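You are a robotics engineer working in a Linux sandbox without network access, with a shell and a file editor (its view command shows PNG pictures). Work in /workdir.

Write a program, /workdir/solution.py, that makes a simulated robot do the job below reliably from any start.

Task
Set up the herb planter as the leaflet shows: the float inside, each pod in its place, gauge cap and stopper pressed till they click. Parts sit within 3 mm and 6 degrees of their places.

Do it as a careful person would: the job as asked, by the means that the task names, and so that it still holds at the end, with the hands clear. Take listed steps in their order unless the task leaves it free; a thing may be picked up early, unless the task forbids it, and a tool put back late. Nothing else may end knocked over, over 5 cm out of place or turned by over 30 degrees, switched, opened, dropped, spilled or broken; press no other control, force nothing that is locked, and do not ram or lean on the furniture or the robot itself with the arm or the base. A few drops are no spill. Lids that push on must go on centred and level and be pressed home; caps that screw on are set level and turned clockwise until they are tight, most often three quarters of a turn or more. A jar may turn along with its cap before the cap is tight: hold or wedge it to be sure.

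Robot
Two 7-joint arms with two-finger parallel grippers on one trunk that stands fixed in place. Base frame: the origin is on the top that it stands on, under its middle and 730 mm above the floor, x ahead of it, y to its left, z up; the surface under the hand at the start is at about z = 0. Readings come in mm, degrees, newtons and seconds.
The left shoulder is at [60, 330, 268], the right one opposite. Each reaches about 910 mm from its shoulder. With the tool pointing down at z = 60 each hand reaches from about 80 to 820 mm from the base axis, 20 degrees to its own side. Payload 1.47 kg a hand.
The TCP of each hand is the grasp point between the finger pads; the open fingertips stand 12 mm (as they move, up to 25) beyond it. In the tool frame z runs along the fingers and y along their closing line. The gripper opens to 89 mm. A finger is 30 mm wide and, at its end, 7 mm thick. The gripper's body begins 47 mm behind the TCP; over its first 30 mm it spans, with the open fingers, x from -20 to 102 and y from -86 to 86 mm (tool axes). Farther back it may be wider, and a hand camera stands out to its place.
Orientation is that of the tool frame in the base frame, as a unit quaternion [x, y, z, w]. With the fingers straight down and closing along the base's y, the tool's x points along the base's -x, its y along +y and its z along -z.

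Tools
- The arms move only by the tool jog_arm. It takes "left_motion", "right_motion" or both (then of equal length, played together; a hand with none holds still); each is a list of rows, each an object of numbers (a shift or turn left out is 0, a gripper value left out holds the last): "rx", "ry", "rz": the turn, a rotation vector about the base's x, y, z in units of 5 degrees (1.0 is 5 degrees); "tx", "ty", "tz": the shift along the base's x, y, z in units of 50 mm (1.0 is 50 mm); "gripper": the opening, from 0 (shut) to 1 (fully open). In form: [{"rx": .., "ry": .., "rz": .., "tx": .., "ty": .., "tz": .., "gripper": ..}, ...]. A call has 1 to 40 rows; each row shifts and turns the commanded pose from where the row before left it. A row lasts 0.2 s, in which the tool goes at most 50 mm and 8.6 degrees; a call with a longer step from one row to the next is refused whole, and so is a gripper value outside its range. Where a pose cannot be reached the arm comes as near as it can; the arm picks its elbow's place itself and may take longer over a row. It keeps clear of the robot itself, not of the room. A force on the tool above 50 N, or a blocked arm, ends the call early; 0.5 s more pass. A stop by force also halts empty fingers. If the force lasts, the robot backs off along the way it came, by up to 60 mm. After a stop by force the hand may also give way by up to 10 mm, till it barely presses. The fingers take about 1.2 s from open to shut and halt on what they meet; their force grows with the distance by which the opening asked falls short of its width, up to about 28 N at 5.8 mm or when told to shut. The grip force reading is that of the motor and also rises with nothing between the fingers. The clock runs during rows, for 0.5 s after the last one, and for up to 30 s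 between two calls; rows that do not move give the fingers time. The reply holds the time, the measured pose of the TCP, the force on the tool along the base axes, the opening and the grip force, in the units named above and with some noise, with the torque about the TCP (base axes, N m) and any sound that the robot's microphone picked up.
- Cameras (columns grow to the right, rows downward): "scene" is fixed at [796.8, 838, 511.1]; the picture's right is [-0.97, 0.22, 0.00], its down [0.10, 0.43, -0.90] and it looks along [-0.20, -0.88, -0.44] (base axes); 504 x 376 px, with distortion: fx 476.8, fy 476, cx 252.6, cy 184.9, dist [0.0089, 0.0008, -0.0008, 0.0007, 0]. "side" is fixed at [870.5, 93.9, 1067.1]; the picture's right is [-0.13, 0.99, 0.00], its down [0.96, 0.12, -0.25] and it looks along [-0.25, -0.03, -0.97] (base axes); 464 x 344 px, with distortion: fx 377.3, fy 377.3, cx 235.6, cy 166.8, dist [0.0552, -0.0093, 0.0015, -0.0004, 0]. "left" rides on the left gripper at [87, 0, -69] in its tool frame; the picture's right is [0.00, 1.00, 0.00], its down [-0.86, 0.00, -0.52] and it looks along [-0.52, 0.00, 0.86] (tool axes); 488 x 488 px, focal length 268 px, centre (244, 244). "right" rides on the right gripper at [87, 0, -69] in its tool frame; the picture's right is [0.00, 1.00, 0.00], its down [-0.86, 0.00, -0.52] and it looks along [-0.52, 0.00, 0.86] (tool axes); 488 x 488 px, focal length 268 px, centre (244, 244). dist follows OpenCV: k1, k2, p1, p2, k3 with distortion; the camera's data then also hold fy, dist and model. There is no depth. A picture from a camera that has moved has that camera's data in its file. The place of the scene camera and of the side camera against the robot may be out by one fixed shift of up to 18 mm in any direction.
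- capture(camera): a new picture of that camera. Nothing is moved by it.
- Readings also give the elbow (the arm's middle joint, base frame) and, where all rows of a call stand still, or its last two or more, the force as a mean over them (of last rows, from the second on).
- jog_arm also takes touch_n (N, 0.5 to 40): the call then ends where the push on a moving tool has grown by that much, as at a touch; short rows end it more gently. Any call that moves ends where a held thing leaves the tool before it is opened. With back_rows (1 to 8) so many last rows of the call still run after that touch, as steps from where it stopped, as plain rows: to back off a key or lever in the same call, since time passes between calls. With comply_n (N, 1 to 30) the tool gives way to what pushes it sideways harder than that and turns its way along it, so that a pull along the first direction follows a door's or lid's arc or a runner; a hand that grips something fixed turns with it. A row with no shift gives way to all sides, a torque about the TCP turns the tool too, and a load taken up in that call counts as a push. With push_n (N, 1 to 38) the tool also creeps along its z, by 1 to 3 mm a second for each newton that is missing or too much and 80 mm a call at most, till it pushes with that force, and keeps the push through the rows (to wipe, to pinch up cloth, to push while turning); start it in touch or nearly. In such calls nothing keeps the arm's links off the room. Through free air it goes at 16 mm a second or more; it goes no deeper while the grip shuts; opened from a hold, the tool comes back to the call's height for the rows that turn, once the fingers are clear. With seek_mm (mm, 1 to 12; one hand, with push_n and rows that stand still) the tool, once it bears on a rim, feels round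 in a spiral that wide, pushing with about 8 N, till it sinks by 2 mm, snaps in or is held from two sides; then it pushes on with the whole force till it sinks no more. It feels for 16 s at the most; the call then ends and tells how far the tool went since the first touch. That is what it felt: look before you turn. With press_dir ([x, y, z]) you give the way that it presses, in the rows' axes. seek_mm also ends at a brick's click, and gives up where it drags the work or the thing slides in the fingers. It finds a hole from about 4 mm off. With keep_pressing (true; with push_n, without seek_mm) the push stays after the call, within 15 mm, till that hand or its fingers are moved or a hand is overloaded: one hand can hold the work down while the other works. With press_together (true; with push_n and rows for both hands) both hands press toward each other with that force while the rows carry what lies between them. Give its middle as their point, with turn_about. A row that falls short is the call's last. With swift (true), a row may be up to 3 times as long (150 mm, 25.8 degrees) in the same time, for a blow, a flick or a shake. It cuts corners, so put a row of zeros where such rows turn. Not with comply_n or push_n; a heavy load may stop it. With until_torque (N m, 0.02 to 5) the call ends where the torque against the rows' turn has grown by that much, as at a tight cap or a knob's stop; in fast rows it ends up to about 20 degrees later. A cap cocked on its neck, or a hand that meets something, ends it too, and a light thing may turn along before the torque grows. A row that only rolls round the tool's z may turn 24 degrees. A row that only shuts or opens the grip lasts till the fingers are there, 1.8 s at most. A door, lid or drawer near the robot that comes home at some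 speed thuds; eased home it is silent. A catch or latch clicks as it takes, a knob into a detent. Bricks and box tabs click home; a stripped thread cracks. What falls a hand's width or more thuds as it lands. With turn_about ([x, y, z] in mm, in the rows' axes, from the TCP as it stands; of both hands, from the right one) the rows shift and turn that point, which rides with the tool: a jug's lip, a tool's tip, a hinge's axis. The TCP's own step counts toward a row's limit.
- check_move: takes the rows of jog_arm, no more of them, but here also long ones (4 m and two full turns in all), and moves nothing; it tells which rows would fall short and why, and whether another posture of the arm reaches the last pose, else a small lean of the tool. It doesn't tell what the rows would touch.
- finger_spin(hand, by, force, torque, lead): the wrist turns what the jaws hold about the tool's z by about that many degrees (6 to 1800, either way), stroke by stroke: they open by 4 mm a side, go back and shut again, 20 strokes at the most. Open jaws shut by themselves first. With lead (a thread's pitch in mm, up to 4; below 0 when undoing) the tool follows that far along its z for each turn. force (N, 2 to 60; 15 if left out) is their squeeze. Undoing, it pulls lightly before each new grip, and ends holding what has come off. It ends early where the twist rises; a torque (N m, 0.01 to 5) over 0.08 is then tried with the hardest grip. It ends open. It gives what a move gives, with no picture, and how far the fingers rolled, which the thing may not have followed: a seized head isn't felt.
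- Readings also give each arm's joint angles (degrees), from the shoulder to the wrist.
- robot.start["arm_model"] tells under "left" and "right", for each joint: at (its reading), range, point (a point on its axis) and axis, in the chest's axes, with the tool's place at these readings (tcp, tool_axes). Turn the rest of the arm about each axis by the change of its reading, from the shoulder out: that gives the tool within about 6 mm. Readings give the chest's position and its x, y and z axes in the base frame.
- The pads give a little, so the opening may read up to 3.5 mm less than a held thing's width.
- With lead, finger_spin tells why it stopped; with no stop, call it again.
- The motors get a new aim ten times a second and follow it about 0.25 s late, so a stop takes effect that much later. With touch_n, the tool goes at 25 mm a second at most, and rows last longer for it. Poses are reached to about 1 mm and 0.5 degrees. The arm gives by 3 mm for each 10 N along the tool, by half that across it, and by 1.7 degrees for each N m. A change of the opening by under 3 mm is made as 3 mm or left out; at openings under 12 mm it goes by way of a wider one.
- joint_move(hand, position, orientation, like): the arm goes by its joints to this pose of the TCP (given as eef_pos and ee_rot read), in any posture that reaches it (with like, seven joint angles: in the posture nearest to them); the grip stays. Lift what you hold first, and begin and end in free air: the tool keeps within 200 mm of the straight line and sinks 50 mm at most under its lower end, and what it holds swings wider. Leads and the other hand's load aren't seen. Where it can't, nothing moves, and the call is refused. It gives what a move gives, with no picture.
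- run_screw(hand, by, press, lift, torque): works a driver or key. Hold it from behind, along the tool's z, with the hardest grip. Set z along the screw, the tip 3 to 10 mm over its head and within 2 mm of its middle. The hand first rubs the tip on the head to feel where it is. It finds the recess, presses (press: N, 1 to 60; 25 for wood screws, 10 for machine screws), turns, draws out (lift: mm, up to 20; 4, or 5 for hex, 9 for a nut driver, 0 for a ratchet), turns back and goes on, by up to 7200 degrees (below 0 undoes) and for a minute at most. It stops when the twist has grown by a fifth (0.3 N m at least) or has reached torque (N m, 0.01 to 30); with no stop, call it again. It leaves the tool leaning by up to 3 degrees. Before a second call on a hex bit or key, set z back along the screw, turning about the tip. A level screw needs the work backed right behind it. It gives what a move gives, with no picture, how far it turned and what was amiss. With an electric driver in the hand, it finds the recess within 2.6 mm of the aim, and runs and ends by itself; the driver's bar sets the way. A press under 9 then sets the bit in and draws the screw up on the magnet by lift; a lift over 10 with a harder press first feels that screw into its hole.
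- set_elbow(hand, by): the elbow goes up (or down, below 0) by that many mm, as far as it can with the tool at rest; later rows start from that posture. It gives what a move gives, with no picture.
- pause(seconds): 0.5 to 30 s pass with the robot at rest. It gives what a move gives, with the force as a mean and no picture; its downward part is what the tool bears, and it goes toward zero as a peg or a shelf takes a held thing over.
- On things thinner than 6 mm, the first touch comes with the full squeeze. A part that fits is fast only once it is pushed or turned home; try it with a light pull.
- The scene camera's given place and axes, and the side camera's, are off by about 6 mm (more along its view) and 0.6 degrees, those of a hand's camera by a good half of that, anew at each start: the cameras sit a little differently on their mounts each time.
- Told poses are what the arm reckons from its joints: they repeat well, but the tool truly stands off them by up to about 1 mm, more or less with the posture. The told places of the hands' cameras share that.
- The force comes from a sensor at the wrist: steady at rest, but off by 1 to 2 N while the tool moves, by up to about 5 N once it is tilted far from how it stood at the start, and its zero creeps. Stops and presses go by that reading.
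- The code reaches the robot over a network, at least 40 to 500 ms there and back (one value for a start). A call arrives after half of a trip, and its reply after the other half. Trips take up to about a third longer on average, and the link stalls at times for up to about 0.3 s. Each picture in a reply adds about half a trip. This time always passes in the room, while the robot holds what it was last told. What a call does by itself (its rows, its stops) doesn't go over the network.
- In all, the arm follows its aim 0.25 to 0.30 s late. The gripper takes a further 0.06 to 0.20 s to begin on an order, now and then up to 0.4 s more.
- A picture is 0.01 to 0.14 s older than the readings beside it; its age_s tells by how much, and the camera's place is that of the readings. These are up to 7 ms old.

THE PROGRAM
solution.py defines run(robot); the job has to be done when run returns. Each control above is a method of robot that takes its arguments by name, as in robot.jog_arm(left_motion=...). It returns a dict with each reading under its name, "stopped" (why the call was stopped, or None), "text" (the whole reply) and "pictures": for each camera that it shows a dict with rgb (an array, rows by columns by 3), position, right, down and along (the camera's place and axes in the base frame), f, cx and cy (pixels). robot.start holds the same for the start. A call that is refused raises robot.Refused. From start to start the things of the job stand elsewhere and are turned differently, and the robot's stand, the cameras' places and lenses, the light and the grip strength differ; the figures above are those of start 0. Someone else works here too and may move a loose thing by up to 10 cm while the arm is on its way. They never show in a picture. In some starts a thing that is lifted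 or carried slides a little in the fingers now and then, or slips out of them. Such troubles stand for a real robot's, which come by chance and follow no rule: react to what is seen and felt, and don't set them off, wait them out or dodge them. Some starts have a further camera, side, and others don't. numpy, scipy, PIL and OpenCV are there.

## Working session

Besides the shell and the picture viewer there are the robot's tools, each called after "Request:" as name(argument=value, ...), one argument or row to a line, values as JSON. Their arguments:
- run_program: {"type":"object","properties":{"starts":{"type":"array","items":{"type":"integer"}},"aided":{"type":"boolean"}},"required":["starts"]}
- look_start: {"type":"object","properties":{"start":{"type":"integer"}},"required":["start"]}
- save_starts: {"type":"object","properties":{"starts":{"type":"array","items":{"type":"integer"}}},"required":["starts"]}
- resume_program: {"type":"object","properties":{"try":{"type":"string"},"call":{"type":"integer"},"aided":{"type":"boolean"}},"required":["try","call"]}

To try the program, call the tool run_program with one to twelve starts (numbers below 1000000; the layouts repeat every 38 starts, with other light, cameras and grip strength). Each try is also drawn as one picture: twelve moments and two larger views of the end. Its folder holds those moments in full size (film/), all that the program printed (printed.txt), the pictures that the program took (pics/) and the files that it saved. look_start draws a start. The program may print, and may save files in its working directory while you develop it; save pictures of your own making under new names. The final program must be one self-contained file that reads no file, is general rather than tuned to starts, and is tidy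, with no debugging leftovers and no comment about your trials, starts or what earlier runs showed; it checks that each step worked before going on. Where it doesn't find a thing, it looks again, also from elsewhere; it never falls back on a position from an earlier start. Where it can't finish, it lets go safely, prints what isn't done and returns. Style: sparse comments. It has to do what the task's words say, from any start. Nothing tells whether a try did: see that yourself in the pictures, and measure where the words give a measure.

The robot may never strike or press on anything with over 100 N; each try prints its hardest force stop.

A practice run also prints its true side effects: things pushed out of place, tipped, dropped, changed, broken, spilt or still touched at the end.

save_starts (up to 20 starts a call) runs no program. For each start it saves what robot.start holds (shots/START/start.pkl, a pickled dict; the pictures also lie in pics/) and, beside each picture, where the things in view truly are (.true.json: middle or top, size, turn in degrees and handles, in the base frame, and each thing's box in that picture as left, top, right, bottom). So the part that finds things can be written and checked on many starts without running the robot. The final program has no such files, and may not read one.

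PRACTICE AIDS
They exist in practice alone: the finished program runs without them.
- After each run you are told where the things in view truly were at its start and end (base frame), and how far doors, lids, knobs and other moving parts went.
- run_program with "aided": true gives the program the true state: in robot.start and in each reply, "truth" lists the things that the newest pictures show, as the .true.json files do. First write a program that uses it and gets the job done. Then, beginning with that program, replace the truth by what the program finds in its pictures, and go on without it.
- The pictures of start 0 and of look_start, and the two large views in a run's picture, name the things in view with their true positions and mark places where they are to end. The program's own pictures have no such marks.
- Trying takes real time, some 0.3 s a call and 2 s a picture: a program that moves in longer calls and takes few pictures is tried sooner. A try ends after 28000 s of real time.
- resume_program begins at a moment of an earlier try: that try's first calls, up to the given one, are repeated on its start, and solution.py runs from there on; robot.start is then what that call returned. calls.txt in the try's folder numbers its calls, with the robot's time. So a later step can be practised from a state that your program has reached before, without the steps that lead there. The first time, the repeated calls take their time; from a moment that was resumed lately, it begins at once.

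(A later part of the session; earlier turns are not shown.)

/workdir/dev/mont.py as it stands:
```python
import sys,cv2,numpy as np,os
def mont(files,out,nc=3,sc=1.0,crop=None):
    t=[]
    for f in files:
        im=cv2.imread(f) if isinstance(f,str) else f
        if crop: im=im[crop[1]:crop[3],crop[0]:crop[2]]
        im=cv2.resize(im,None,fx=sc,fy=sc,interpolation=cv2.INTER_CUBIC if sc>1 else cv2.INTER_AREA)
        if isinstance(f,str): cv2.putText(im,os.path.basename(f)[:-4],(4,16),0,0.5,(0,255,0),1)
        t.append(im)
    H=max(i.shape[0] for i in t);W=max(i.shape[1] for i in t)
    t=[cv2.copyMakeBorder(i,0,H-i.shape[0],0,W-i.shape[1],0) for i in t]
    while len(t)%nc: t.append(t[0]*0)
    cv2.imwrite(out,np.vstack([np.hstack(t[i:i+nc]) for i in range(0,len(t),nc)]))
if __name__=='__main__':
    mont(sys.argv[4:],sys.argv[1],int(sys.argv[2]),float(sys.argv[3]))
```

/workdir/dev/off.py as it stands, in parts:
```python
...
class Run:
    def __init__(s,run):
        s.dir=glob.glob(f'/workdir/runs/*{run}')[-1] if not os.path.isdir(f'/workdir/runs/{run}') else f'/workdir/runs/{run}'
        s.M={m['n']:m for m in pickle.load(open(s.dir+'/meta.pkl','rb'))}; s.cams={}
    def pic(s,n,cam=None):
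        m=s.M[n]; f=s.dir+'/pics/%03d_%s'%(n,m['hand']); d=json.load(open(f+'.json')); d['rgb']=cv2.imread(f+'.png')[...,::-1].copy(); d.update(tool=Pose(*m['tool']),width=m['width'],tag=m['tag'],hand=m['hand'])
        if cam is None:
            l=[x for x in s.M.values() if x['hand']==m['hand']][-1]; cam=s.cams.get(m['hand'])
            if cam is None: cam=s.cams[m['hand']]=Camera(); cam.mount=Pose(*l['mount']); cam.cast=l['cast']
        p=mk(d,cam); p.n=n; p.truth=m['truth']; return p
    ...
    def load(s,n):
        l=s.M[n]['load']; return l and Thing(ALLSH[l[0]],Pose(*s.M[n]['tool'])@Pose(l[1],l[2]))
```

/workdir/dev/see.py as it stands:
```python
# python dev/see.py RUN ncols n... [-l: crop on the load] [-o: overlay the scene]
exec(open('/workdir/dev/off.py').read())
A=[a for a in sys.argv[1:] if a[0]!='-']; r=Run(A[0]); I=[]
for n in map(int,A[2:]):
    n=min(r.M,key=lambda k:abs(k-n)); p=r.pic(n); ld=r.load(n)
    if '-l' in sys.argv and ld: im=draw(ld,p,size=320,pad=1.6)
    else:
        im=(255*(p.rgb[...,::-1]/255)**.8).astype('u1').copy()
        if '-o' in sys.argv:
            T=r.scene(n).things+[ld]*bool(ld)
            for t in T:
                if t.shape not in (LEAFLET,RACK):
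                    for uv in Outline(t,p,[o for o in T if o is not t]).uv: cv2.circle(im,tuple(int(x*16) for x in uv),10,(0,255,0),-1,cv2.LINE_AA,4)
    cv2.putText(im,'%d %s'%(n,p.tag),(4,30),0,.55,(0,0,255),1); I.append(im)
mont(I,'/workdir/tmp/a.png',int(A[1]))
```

```bash
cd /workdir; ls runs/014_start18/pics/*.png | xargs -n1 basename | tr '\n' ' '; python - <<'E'
import pickle
M=pickle.load(open('/workdir/runs/014_start18/meta.pkl','rb')); print([(m['n'],m['hand'][0]) for m in M])
E
head -20 runs/014_start18/calls.txt | cut -c1-200; tail -3 runs/014_start18/calls.txt | cut -c1-200
```

```text
000_left.png 000_right.png 000_scene.png 000_side.png 009_left.png 011_left.png 013_left.png 016_left.png 018_left.png 020_left.png 024_right.png 026_right.png 028_right.png 031_right.png 033_right.png 035_right.png 038_right.png 040_right.png 043_right.png 045_right.png 047_right.png 051_left.png 054_left.png 056_left.png 059_left.png 061_left.png 064_left.png 066_left.png 072_left.png 081_left.png 083_left.png 094_right.png 096_right.png 099_right.png 101_right.png 103_right.png 106_right.png 111_right.png 119_right.png 122_right.png 133_right.png 135_right.png 138_right.png 140_right.png 146_left.png 148_left.png 154_left.png 161_left.png 173_left.png 175_left.png 180_left.png 188_left.png 199_left.png 201_left.png 207_left.png 217_left.png 228_left.png 230_left.png 235_left.png 243_left.png 245_left.png 254_right.png 257_right.png 271_left.png 273_left.png 278_left.png 286_left.png 288_left.png 301_right.png 303_right.png 308_left.png 310_left.png 312_left.png 315_left.png 317_left.png 319_left.png 322_right.png 324_right.png 326_right.png 328_right.png 330_right.png 332_right.png 334_right.png 337_right.png 342_right.png 349_right.png 351_right.png 363_right.png 365_right.png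 378_left.png 380_left.png 385_left.png 392_left.png 394_left.png 406_right.png 408_right.png 410_right.png 412_right.png 417_right.png 432_left.png 434_left.png 436_left.png 438_left.png 440_left.png 442_left.png 447_right.png 449_right.png 451_right.png 454_right.png 456_right.png 458_right.png 460_right.png 462_right.png 467_right.png 474_right.png 477_right.png 488_right.png 490_right.png 492_right.png 494_right.png 499_right.png 507_right.png 509_right.png 518_left.png 520_left.png 522_left.png 524_left.png 526_left.png 528_left.png 534_right.png 536_right.png 538_right.png 540_right.png 542_right.png 544_right.png 546_right.png 548_right.png 553_right.png 566_left.png 568_left.png 570_left.png 572_left.png 574_left.png 576_left.png 581_right.png 583_right.png 585_right.png 587_right.png 589_right.png 591_right.png 593_right.png 595_right.png 601_right.png 608_right.png 610_right.png 619_left.png 621_left.png 623_left.png 625_left.png 627_left.png 629_left.png 635_right.png 637_right.png 639_right.png 641_right.png 643_right.png 645_right.png 647_right.png 649_right.png 654_right.png 661_right.png 663_right.png 673_left.png 675_left.png 677_left.png 679_left.png 681_left.png 683_left.png 688_right.png 690_right.png 692_right.png 694_right.png 696_right.png 698_right.png 700_right.png 702_right.png 707_right.png 715_right.png 725_right.png 727_right.png 732_right.png 739_right.png 741_right.png 751_left.png 753_left.png 755_left.png 757_left.png 759_left.png 761_left.png 766_right.png 768_right.png 770_right.png 772_right.png 774_right.png 776_right.png 778_right.png 780_right.png 785_right.png 793_right.png 795_right.png 804_left.png 806_left.png 808_left.png 810_left.png 812_left.png 814_left.png 819_right.png 821_right.png 823_right.png 825_right.png 827_right.png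 829_right.png 831_right.png 834_right.png 839_right.png 846_right.png [(7, 'l'), (9, 'l'), (11, 'l'), (13, 'l'), (15, 'l'), (17, 'l'), (20, 'r'), (22, 'r'), (24, 'r'), (26, 'r'), (28, 'r'), (30, 'r'), (32, 'r'), (34, 'r'), (36, 'r'), (38, 'r'), (40, 'r'), (43, 'l'), (45, 'l'), (47, 'l'), (49, 'l'), (51, 'l'), (53, 'l'), (55, 'l'), (60, 'l'), (67, 'l'), (69, 'l'), (78, 'r'), (80, 'r'), (82, 'r'), (84, 'r'), (86, 'r'), (88, 'r'), (93, 'r'), (100, 'r'), (102, 'r'), (112, 'r'), (114, 'r'), (116, 'r'), (118, 'r'), (123, 'l'), (125, 'l'), (130, 'l'), (137, 'l'), (147, 'l'), (149, 'l'), (154, 'l'), (161, 'l'), (171, 'l'), (173, 'l'), (178, 'l'), (187, 'l'), (197, 'l'), (199, 'l'), (204, 'l'), (211, 'l'), (213, 'l'), (222, 'r'), (224, 'r'), (237, 'l'), (239, 'l'), (244, 'l'), (251, 'l'), (253, 'l'), (265, 'r'), (267, 'r'), (272, 'l'), (274, 'l'), (276, 'l'), (278, 'l'), (280, 'l'), (282, 'l'), (285, 'r'), (287, 'r'), (289, 'r'), (291, 'r'), (293, 'r'), (295, 'r'), (297, 'r'), (299, 'r'), (304, 'r'), (311, 'r'), (313, 'r'), (324, 'r'), (326, 'r'), (338, 'l'), (340, 'l'), (345, 'l'), (352, 'l'), (354, 'l'), (365, 'r'), (367, 'r'), (369, 'r'), (371, 'r'), (376, 'r'), (390, 'l'), (392, 'l'), (394, 'l'), (396, 'l'), (398, 'l'), (400, 'l'), (405, 'r'), (407, 'r'), (409, 'r'), (411, 'r'), (413, 'r'), (415, 'r'), (417, 'r'), (419, 'r'), (424, 'r'), (431, 'r'), (433, 'r'), (444, 'r'), (446, 'r'), (448, 'r'), (450, 'r'), (455, 'r'), (462, 'r'), (464, 'r'), (473, 'l'), (475, 'l'), (477, 'l'), (479, 'l'), (481, 'l'), (483, 'l'), (488, 'r'), (490, 'r'), (492, 'r'), (494, 'r'), (496, 'r'), (498, 'r'), (500, 'r'), (502, 'r'), (507, 'r'), (519, 'l'), (521, 'l'), (523, 'l'), (525, 'l'), (527, 'l'), (529, 'l'), (534, 'r'), (536, 'r'), (538, 'r'), (540, 'r'), (542, 'r'), (544, 'r'), (546, 'r'), (548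, 'r'), (553, 'r'), (560, 'r'), (562, 'r'), (571, 'l'), (573, 'l'), (575, 'l'), (577, 'l'), (579, 'l'), (581, 'l'), (586, 'r'), (588, 'r'), (590, 'r'), (592, 'r'), (594, 'r'), (596, 'r'), (598, 'r'), (600, 'r'), (605, 'r'), (612, 'r'), (614, 'r'), (623, 'l'), (625, 'l'), (627, 'l'), (629, 'l'), (631, 'l'), (633, 'l'), (638, 'r'), (640, 'r'), (642, 'r'), (644, 'r'), (646, 'r'), (648, 'r'), (650, 'r'), (652, 'r'), (657, 'r'), (664, 'r'), (674, 'r'), (676, 'r'), (681, 'r'), (688, 'r'), (690, 'r'), (699, 'l'), (701, 'l'), (703, 'l'), (705, 'l'), (707, 'l'), (709, 'l'), (714, 'r'), (716, 'r'), (718, 'r'), (720, 'r'), (722, 'r'), (724, 'r'), (726, 'r'), (728, 'r'), (733, 'r'), (740, 'r'), (742, 'r'), (751, 'l'), (753, 'l'), (755, 'l'), (757, 'l'), (759, 'l'), (761, 'l'), (766, 'r'), (768, 'r'), (770, 'r'), (772, 'r'), (774, 'r'), (776, 'r'), (778, 'r'), (780, 'r'), (785, 'r'), (792, 'r')]
1 1.2 s jog_arm
2 4.5 s joint_move
3 5.7 s jog_arm
4 9.1 s joint_move
5 10.0 s joint_move
6 11.2 s joint_move
7 11.2 s capture
8 12.6 s joint_move
9 12.7 s capture
10 14.9 s joint_move
11 14.9 s capture
12 16.4 s joint_move
13 16.5 s capture
14 17.9 s joint_move
15 18.0 s capture
16 20.1 s joint_move
17 20.2 s capture
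18 21.7 s joint_move
19 22.8 s joint_move
20 22.8 s capture
794 1215.5 s jog_arm
795 1216.3 s jog_arm
796 1218.1 s joint_move
```

```bash
cd /workdir; grep -v '^       ' runs/014_start18/trace.txt | cut -c1-190
```

```text
  51     planter q0.87 d [0.1 0.6 0. ] 0.02 err[-0.4  0.   0.
  51 bearings [(array([-0. , -0.6,  2.2]), array([ 0.3,  0.1, -0.2])), (array([-1.8, -0.4, -7. ]), array([ 0. ,  0.2, -0.1]))] 
  51 == step 0 float t=70 real 89 cpu 43
  55 take float@[680.8  96.6  48. ] t0 q0.72 err[-0.2 -0.4 -0. ] left lean 0->0 twist -39->-42 gap 20 
  65     held w6.0 [0.8 0.3 0.5] q [ 21.  45.  -0.  71.  -0.  64. -39.]
  67     load q0.32 d [ 0.  -0.2  0.2] turn [ 0.  0. -0.] err[-0.7 -0.7 -0.8]
  67     planter q0.64 d [ 0.4 -0.9  0. ] -0.11 err[ 0.1 -0.9  0.
  69     load q0.33 d [ 0.  -0.2 -0.6] turn [ 0.  0. -0.] err[-1.1 -0.7  0.1]
  69     planter q0.59 d [-0.1  0.1  0. ] -0.04 err[-0.  -0.8  0.
  71     jog_arm {'touch_n': 4} [ 472.2 -134.    97.1] F [-0.5  0.4  0.5] w6.0 stopped in row 9 (left hand): the force on the tool changed by as much as was asked; the commanded pose now li 
  71     let go [-0.1 -0.7  0.2] tilt 0.2
  80     planter q0.77 d [-0.1  1.7 -0. ] 0.19 err[-0.2  0.9  0.
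  80     confirm q0.55 [-0.1 -1.9 -0. ] tilt 0.0 err[-0.2  1.9  0. ]
  80     confirm q0.57 [-0.2 -1.7 -1.1] tilt 0.2 err[-0.2  1.9  0. ]
  80 == step 1 deck t=148 real 143 cpu 46
  84     planter q0.86 d [-0.1 -0.7 -0. ] -0.00 err[-0.2  0.2 -0.
  88 take deck@[ 644.5 -289.4   18. ] t0 q0.79 err[-0.5  0.6 -0. ] right lean 0->0 twist -2->-34 gap 20 
  98     held w37.5 [-0.9  0.  -0.5] q [ 12.  35. -11. 100.   9.  46.  -3.]
 100     load q0.50 d [ 0.2 -0.1  0.7] turn [ 0.  -0.1  0. ] err[-0.4  0.4  0.1]
 100     planter q0.78 d [ 0.1  0.3 -0. ] -0.01 err[-0.1  0.5 -0.
 102     load q0.56 d [ 0.1 -0.1 -0.4] turn [0. 0. 0.] err[-1.4  0.  -0.6]
 102     planter q0.71 d [-0.4  0.1 -0. ] -0.03 err[-0.5  0.6 -0.
 104     jog_arm {'touch_n': 4} [494.8 -41.6  85.4] F [-0.3 -0.3 -0.3] w37.5 stopped in row 17 (right hand): the force on the tool changed by as much as was asked; the commanded pose now  
 104     let go [-0.2 -0.  -0.1] tilt 0.1
 118     confirm q0.63 [ 0.9  0.3 -0. ] tilt 0.0 err[-1.5  0.6 -0. ]
 118     confirm q0.65 [ 0.8  0.2 -0.3] tilt 0.2 err[-1.5  0.6 -0. ]
 118     planter q0.63 d [ 0.9  0.3 -0. ] 0.04 err[-0.6  0.9 -0.
 118 == step 2 gauge cap t=206 real 194 cpu 49
 125 take gauge cap@[653.6   1.2  20.7] t90 q0.53 err[-0.4 -0.8 -0.3] left lean 8->0 twist -10->-29 gap 17 to [577.8 307.1  20.7] t90
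 135     held w25.5 [0.3 0.2 0.5] q [ 26.  54.  -0.  65.   9.  63. -17.]
 137     load q0.35 d [ 0.   0.1 -0.2] turn [-0. -0.  0.] err[ 0.5 -0.6  0.4]
 139     jog_arm {'touch_n': 4} [574.  309.8  37.9] F [-0.3  0.1  0.7] w25.5 stopped in row 13 (left hand): the force on the tool changed by as much as was asked; the commanded pose now l 
 139     let go [592.8 298.   21.1] tilt 89.9
 142 == step 2 gauge cap t=249 real 231 cpu 52
 149 take gauge cap@[579.2 309.   20.7] t90 q0.57 err[ 0.2  0.  -0.3] left lean 0->0 twist -29->-29 gap 20 to [577.8 307.1  20.7] t90
 159     held w25.2 [ 0.6 -0.3  0.1] q [ 10.  24.  -9. 118.   6.  39. -34.]
 161     load q0.37 d [-0.   0.1  0.1] turn [-0. -0.  0.] err[-0.5 -0.1 -0.2]
 163     jog_arm {'touch_n': 4} [573.2 309.4  34.4] F [-0.4 -0.2  0.9] w25.2 stopped in row 14 (left hand): the force on the tool changed by as much as was asked; the commanded pose now l 
 163     let go [592.3 297.6  20.2] tilt 89.6
 166 == step 2 gauge cap t=285 real 265 cpu 55
 173 take gauge cap@[578.7 307.1  20.7] t90 q0.55 err[-0.3  0.1 -0.3] left lean 45->45 twist -30->88 gap 7 to [685. 360.  25.] t0
 183     held w25.5 [-0.3  0.2 -0.2] q [   9.   17.  -11.  134.  113.   29. -140.]
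 187     load q0.43 d [-1.7 -0.   1.7] turn [ 0.  -8.7 -0. ] err[ 0.3  0.7 -1.2]
 189     jog_arm {'touch_n': 4} [683.9 376.8  41. ] F [0.1 0.1 1.5] w25.5 stopped in row 14 (left hand): the force on the tool changed by as much as was asked; the commanded pose now l 
 189     let go [685.  360.    8.7] tilt 0.1
 192 == step 2 gauge cap t=331 real 313 cpu 57
 199 take gauge cap@[685.4 361.4  25. ] t0 q0.32 err[-0.6 -0.6 -0. ] left lean 0->0 twist -30->18 gap 20 
 209     held w25.5 [ 0.5  0.2 -0.1] q [ 10.  42. -17.  86.  14.  54. -39.]
 211     load q0.53 d [0.  0.  0.3] turn [-0. -0. -0.] err[-0.9 -0.6 -0.6]
 211     planter q0.67 d [ 0.2 -0.7  0. ] 0.08 err[-0.5  0.2 -0.
 213     load q0.50 d [0.  0.1 0.1] turn [-0.  0. -0.] err[-0.6 -0.6  0. ]
 213     planter q0.66 d [ 0.1 -0.2  0. ] 0.05 err[-0.4  0.  -0.
 215     jog_arm {'touch_n': 4} [ 473.1 -132.9  111.2] F [-0.8  0.3  1.1] w25.5 stopped in row 14 (left hand): the force on the tool changed by as much as was asked; the commanded pose now l
 215     let go [-0.4 -0.3  1. ] tilt 0.3
 224     planter q0.58 d [-0.1  1.3 -0. ] -0.05 err[-0.5  1.3 -0.
 224     confirm q0.54 [ 0.2 -0.7  0. ] tilt 0.0 err[-0.4  1.3 -1. ]
 224     confirm q0.56 [ 0.3 -0.7  0.6] tilt 0.7 err[-0.4  1.3 -1. ]
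 229     jog_arm {'touch_n': 3} [ 474.6 -131.4  131.1] F [-0.2 -0.2  0.8] w0.0 stopped in row 8 (right hand): the force on the tool changed by as much as was asked; the commanded pose now l 
 230     jog_arm {'push_n': 14} [ 474.1 -131.5  129.6] F [-0.7 -0.2 15.3] w0.0 None snap
 231     pressed True
 231 == step 3 stopper t=393 real 372 cpu 60
 239 take stopper@[690.3 217.1  18.5] t0 q0.66 err[ 0.3 -0.9 -0.5] left lean 0->0 twist 10->35 gap 20 
 249     held w29.7 [-0.1 -0.4 -0.7] q [14. 45. -5. 81.  4. 54.  8.]
 251     load q0.53 d [-0.   0.1  0.5] turn [-0.  0.  0.] err[-0.6  0.1 -0.8]
 251     planter q0.66 d [-0.3 -1.7  0. ] 0.27 err[ 0.3 -0.3 -0.
 253     load q0.46 d [ 0.   0.1 -0.3] turn [-0. -0.  0.] err[ 0.  -0.2  0.5]
 253     planter q0.51 d [-1.   0.7  0. ] 0.66 err[-0.7  0.4 -0.
 255     jog_arm {'touch_n': 4} [ 516.5 -132.8  101.8] F [-0.8  0.3  0.9] w29.7 stopped in row 6 (left hand): the force on the tool changed by as much as was asked; the commanded pose now li
 256     jog_arm {'push_n': 8, 'seek_mm': 3} [ 506.  -129.    98.8] F [ 2.5 -2.6  6.9] w29.7 None 
 256     let go [-10.    3.3   1.1] tilt 0.7
 267     planter q0.26 d [-4.3  4.8 -0. ] -1.06 err[-0.   0.1 -0.
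 267 SETBACK the planter is not where it was
 267 recover
 295     planter q0.63 d [-5.2  4.2  0. ] -2.27 err[-0.9 -0.5 -0.
 295 stock 
 295 == step 3 stopper t=491 real 486 cpu 68
 299 take stopper@[ 506.7 -127.9   77. ] t0 q0.67 err[-0.3  1.1 -1. ] right lean 0->0 twist -39->-11 gap 7 
 309     held w29.7 [-0.3  0.3 -0.1] q [ 22.  14.   2. 118.   1.  51.  38.]
 311     load q0.59 d [-0.  -0.1  1.2] turn [-0.  0.  0.] err[-1.2 -0.5 -1.1]
 311     planter q0.67 d [0.5 1.1 0. ] 0.46 err[-0.4  0.6 -0.
 313     load q0.50 d [ 0.  -0.  -0.4] turn [-0.  0.  0.] err[-0.7 -0.1 -1.3]
 313     planter q0.55 d [-0.3 -0.3  0. ] 0.14 err[-0.7  0.3 -0.
 315     jog_arm {'touch_n': 4} [ 508.7 -126.8  103.8] F [-0.5 -0.3  0.3] w29.7 stopped in row 5 (right hand): the force on the tool changed by as much as was asked; the commanded pose now l
 316     jog_arm {'push_n': 8, 'seek_mm': 3} [ 497.1 -130.9   99.2] F [2.4 1.4 8.5] w29.7 None 
 316     let go [-10.9  -3.7   0.3] tilt 1.0
 326     planter q0.49 d [-3.4 -1.4 -0. ] -3.23 err[-0.1  0.9 -0.
 326     confirm q0.68 [-0.8 -0.6  0. ] tilt 0.0 err[ 0.4  0.8 -1.5]
 326     confirm q0.73 [-0.6 -0.5  0.9] tilt 0.4 err[ 0.4  0.8 -1.5]
 331     jog_arm {'touch_n': 3} [ 498.1 -130.   111.9] F [-0.5 -0.1  0.3] w0.0 stopped in row 7 (right hand): the force on the tool changed by as much as was asked; the commanded pose now l 
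 332     jog_arm {'push_n': 14} [ 498.6 -130.   111.5] F [-1.6 -0.5 15.1] w0.0 None 
 333     jog_arm {'push_n': 22} [ 498.1 -129.9  110.5] F [-1.8 -0.5 23.8] w0.0 None snap
 334     pressed True
 334 == step 4 net pot t=566 real 582 cpu 71
 340 take net pot@[616.5  66.3  35.5] t0 q0.60 err[-0.5 -0.7 -0.5] left lean 0->0 twist -35->-30 gap 20 
 350     held w42.0 [0.1 0.1 0.4] q [ 24.  36.   1.  89.  -1.  55. -34.]
 352     load q0.60 d [ 0.4 -0.  -0.5] turn [-0.  -0.9 -0. ] err[-0.2 -0.7  1.1]
 352     planter q0.58 d [ 0.1 -1.9  0. ] -0.03 err[-0.1 -1.  -0.
 354     load q0.43 d [-0.  -0.1 -0.2] turn [-0.  0. -0.] err[-0.6 -1.4  0.7]
 354     planter q0.61 d [-0.1 -0.   0. ] -0.02 err[-0.1 -1.  -0.
 356     jog_arm {'touch_n': 4} [482.9 -74.  100.5] F [-0.7  0.2  1.7] w42.0 stopped in row 24 (left hand): the force on the tool changed by as much as was asked; the commanded pose now l 
 356     let go [ 1.6 -0.6  0.9] tilt 0.4
 367     planter q0.61 d [ 0.1  2.1 -0. ] 0.06 err[-0.   1.2 -0.
 367     confirm q0.72 [ 0.7 -1.  -0. ] tilt 0.0 err[-1.6  1.3 -0.5]
 367     confirm q0.76 [ 0.5 -1.  -0.7] tilt 0.7 err[-1.6  1.3 -0.5]
 367 == step 5 net pot t=620 real 629 cpu 73
 371 take net pot@[ 527.7 -394.4   35.5] t0 q0.67 err[-0.3  0.6 -0.5] right lean 0->0 twist 53->14 gap 20 
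 381     held w42.0 [ 1.1  0.1 -0.1] q [  8.  12. -16. 127.   4.  42. -56.]
 382     jog_arm {} [ 527.  -395.1  166.9] F [-0.2 -0.3 -0.2] w31.2 stopped in row 4 (right hand): the held thing left the tool; the commanded pose is now the measured one 
 382 SETBACK the right arm stopped: stopped in row 4 (right hand): the held thing left the tool; the commanded pose is now the measured one
 382 recover
 382     let go [  40.5 -391.6   67.1] tilt 0.3
 415     planter q0.61 d [-0.2 -1.3 -0. ] -0.02 err[-0.2 -0.2 -0.
 415 stock 
 415 == step 5 net pot t=674 real 676 cpu 82
 419 take net pot@[ 527.7 -394.7   35.5] t0 q0.69 err[-0.3  0.3 -0.5] right lean 0->0 twist 38->19 gap 20 
 429     held w42.9 [ 0.3  0.3 -0.8] q [ 12.  12. -21. 127.   7.  42. -43.]
 431     load q0.52 d [ 0.  -0.1  0.9] turn [-0.  0. -0.] err[-0.6  0.9 -0.8]
 431     planter q0.68 d [ 0.3  0.8 -0. ] -0.02 err[ 0.1  0.6 -0.
 433     load q0.42 d [-19.1  -0.    3.9] turn [ -0.  -18.3  -0. ] err[-6.5 -8.7 -5.5]
 433     planter q0.68 d [-0.2 -0.3 -0. ] 0.03 err[-0.   0.3 -0.
 435     jog_arm {'touch_n': 4} [484.5  -7.6 138.8] F [-0.2 -0.2 -0.2] w42.9 stopped in row 9 (right hand): the force on the tool changed by as much as was asked; the commanded pose now l 
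 436     jog_arm {'push_n': 8, 'seek_mm': 3} [479.1 -15.3 135.1] F [-0.5 -0.2 -0.1] w42.9 stopped in row 8 (right hand): it sank and bears again, or is held from two sides; the commanded pos
 436     let go [-3.7 -5.5 29.2] tilt 1.6
 446     planter q0.61 d [ 0.7  0.5 -0. ] 0.19 err[ 0.6  0.8 -0.
 446     confirm q0.05 [-0.5 -0.2 -0. ] tilt 0.0 err[  5.8   5.8 -27.5]
 446     confirm q0.28 [-4.6 -1.6 -4.9] tilt 4.4 err[  5.8   5.8 -27.5]
 446 NOT SEATED
 446 == step 5 net pot t=728 real 727 cpu 85
 450 take net pot@[ 487.5 -287.6   35.5] t0 q0.68 err[-0.5  0.4 -0.5] right lean 0->0 twist 39->14 gap 20 
 460     held w42.9 [ 0.9  0.6 -0.3] q [ 18.   5. -12. 136.   2.  39. -41.]
 462     load q0.36 d [ 0.  -0.1 -0. ] turn [-0.  0. -0.] err[ 0.5 -0.3 -0.5]
 462     planter q0.66 d [ 0.3  0.1 -0. ] -0.12 err[ 0.9  0.9 -0.
 462 SETBACK the net pot has slid too far in the fingers
 462 recover
 464     load q0.66 d [-0.  -0.2 -0.8] turn [-0. -0.  0.] err[0.6 0.1 0.8]
 466     jog_arm {'touch_n': 4} [ 579.6 -405.4   77.4] F [-0.3 -0.2  0. ] w42.0 stopped in row 14 (right hand): the force on the tool changed by as much as was asked; the commanded pose now 
 466     let go [ 580.5 -405.5    8.6] tilt 0.2
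 498     GONE net pot@[472.9  -5.   99.8] t18 q0.21 err[-9.1  4.  14.8]
 498     NEW net pot@[481.4  -7.2  91.1] t68 q0.32 err[-0.6  1.8  6.1]
 498     planter q0.61 d [-0.8 -0.5  0. ] 0.03 err[ 0.   0.4 -0.
 498 stock 
 498 == step 5 net pot t=795 real 789 cpu 93
 502 take net pot@[ 579.8 -405.2   35.5] t0 q0.68 err[-0.2  0.8 -0.5] right lean 0->0 twist 60->19 gap 20 
 512     held w42.9 [ 0.4 -0.1  0.2] q [  9.  21. -18. 114.   9.  46. -66.]
 513     jog_arm {} [ 554.9 -298.2  207.8] F [-0.2 -0.4 -0.2] w18.9 stopped in row 9 (right hand): the held thing left the tool; the commanded pose is now the measured one thud
 513 SETBACK the right arm stopped: stopped in row 9 (right hand): the held thing left the tool; the commanded pose is now the measured one
 513 recover
 513     let go [  68.2 -294.6  107.8] tilt 0.2
 544     planter q0.61 d [-0.1  0.   0. ] 0.03 err[-0.   0.5  0.
 544 stock 
 544 == step 5 net pot t=853 real 839 cpu 100
 548 take net pot@[ 568.8 -350.8   35.5] t0 q0.65 err[-0.2  1.2 -0.5] right lean 0->0 twist -28->19 gap 20 
 558     held w42.3 [ 0.6  0.5 -0.5] q [ 11.  18. -14. 118.   6.  44.  23.]
 560     load q0.38 d [ 0.  -0.1  1. ] turn [-0.  0.  0.] err[-0.7 -0.4 -0.5]
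 560     planter q0.66 d [ 0.3  0.5 -0. ] -0.23 err[0.3 1.  0.
 560 SETBACK the net pot has slid too far in the fingers
 560 recover
 562     load q0.69 d [-0.1 -0.2 -1.1] turn [-0. -0.  0.] err[-0.   0.1  0.1]
 564     jog_arm {'touch_n': 4} [ 580.9 -405.1   77.9] F [ 0.  -0.2  0.1] w42.3 stopped in row 14 (right hand): the force on the tool changed by as much as was asked; the commanded pose now 
 564     let go [ 581.  -405.6    8.6] tilt 0.1
 596     planter q0.58 d [-0.5 -0.8 -0. ] 0.13 err[-0.2  0.2 
 596 stock 
 596 == step 5 net pot t=931 real 905 cpu 105
 600 take net pot@[ 580.9 -405.3   35.5] t0 q0.61 err[-0.1  0.7 -0.5] right lean 0->0 twist -15->14 gap 20 
 610     held w42.9 [-0.3  0.2 -0.1] q [ 14.  22. -23. 114.  12.  46.   7.]
 612     load q0.42 d [ 0.  -0.   0.5] turn [-0.  0. -0.] err[-1.  -0.4 -1.3]
 612     planter q0.44 d [ 0.9  0.6 -0. ] -0.77 err[0.8 0.8
 612 SETBACK the planter is not where it was
 612 recover
 614     load q0.65 d [-0.  -0.1 -0.1] turn [-0. -0. -0.] err[-0.2  0.1 -0.8]
 616     jog_arm {'touch_n': 4} [ 581.1 -403.9   78. ] F [-0.2 -0.3  0.3] w42.3 stopped in row 14 (right hand): the force on the tool changed by as much as was asked; the commanded pose now 
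 616     let go [ 581.  -404.2    7.8] tilt 0.0
 648     planter q0.55 d [ 0. -0. -0.] 0.09 err[-0.1  0.2 
 648 stock 
 648 == step 5 net pot t=1000 real 966 cpu 110
 652 take net pot@[481.9  -8.8  83.9] t45 q0.55 err[-1.1  0.2 -1.1] right lean 20->25 twist 15->29 gap 13 to [ 580.  -255.    35.5] t0
 662     held w53.7 [-0.   0.3  0.6] q [ 36.   8.   0. 133.  13.  20. -27.]
 664     load q0.67 d [ 0.  -0.3  0.2] turn [ 0.  0. -0.] err[0.  0.3 0.2]
 666     jog_arm {'touch_n': 4} [ 589.7 -248.    59.4] F [-0.4 -0.4  0.6] w53.7 stopped in row 15 (right hand): the force on the tool changed by as much as was asked; the commanded pose now 
 666     let go [ 580.  -255.5    8. ] tilt 0.1
 669 == step 5 net pot t=1039 real 1002 cpu 113
 676 take net pot@[ 580.9 -404.2   35.5] t0 q0.61 err[-0.1  0.8 -0.5] right lean 0->0 twist 60->11 gap 20 
 686     held w42.9 [-0.3 -0.8 -0.2] q [ 10.  22. -19. 114.   9.  46. -66.]
 688     load q0.58 d [-0.   0.   0.3] turn [-0.  0.  0.] err[-0.7  1.2 -0.2]
 688     planter q0.27 d [-0.2  1.6 -0. ] -2.58 err[-0.3  1.8 
 688 SETBACK the planter is not where it was
 688 recover
 690     load q0.68 d [-0.1  0.  -0.6] turn [ 0. -0. -0.] err[-0.2  0.1 -0.1]
 692     jog_arm {'touch_n': 4} [ 580.8 -406.    78. ] F [-0.4  0.1  0.3] w42.9 stopped in row 14 (right hand): the force on the tool changed by as much as was asked; the commanded pose now 
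 692     let go [ 580.2 -405.3    8.7] tilt 0.2
 724     planter q0.37 d [-2.1  0.7 -0. ] -1.25 err[-2.2  0.9 
 724     planter q0.55 d [-0.   0.2  0. ] 0.00 err[-0.1  0.4 -0.
 724 stock 
 724 == step 5 net pot t=1109 real 1063 cpu 119
 728 take net pot@[ 579.9 -254.8   35.5] t0 q0.64 err[-0.1  0.2 -0.5] right lean 0->0 twist 30->13 gap 20 
 738     held w42.9 [ 0.9 -0.1  0.3] q [ 14.  20.  -6. 114.   3.  45. -32.]
 740     load q0.60 d [-0.  -0.   0.6] turn [-0. -0. -0.] err[-0.5  0.5  0. ]
 740     planter q0.21 d [-2.8  1.7 -0. ] -1.33 err[-3.   2.1 
 740 SETBACK the planter is not where it was
 740 recover
 742     load q0.71 d [-0. -0.  0.] turn [-0. -0.  0.] err[-0.4  0.6 -0.2]
 744     jog_arm {'touch_n': 4} [ 579.  -241.3   78.7] F [-0.2 -0.1  0.3] w42.9 stopped in row 14 (right hand): the force on the tool changed by as much as was asked; the commanded pose now 
 744     let go [ 579.8 -240.8    7.9] tilt 0.4
 776     planter q0.21 d [-1.1  0.8 -0. ] -2.38 err[-1.2  1.2 
 776     planter q0.48 d [ 0.2 -0.1  0. ] -0.12 err[ 0.1  0.3 -0.
 776 stock 
 776 == step 5 net pot t=1180 real 1121 cpu 126
 780 take net pot@[ 579.8 -240.7   35.5] t0 q0.62 err[-0.2  0.3 -0.5] right lean 0->0 twist -60->7 gap 20 
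 790     held w42.9 [0.3 0.4 0.2] q [ 14.  21.  -5. 114.   3.  46.  58.]
 792     load q0.65 d [ 0.  -0.   0.4] turn [-0.  0.  0.] err[-0.1 -0.4 -1. ]
 792     planter q0.16 d [-0.2  1.8 -0. ] 2.55 err[-0.1  2.1 
 792 SETBACK the planter is not where it was
 794     jog_arm {} [486.4  -4.3 264.8] F [ 0.  -0.2  0. ] w88.5 None thud
 796 end t=1218 real 1148 cpu 127
```

```bash
cd /workdir; python - <<'E'
s=open('dev/off.py').read()
s=s.replace("s.cams={}\n","s.cams={}\n        F=sorted((f for f in glob.glob(s.dir+'/pics/*.png') if not os.path.basename(f).startswith('000')),key=lambda f:int(os.path.basename(f).split('_')[0])); s.F=dict(zip(s.M,F))\n")
s=s.replace("f=s.dir+'/pics/%03d_%s'%(n,m['hand'])","f=s.F[n][:-4]")
open('dev/off.py','w').write(s)
E
OMP_NUM_THREADS=1 python dev/see.py 014_start18 4 352 354 431 433 462 560 612 688 740 792 251 253 -o && echo ok
```

```text
ok
```

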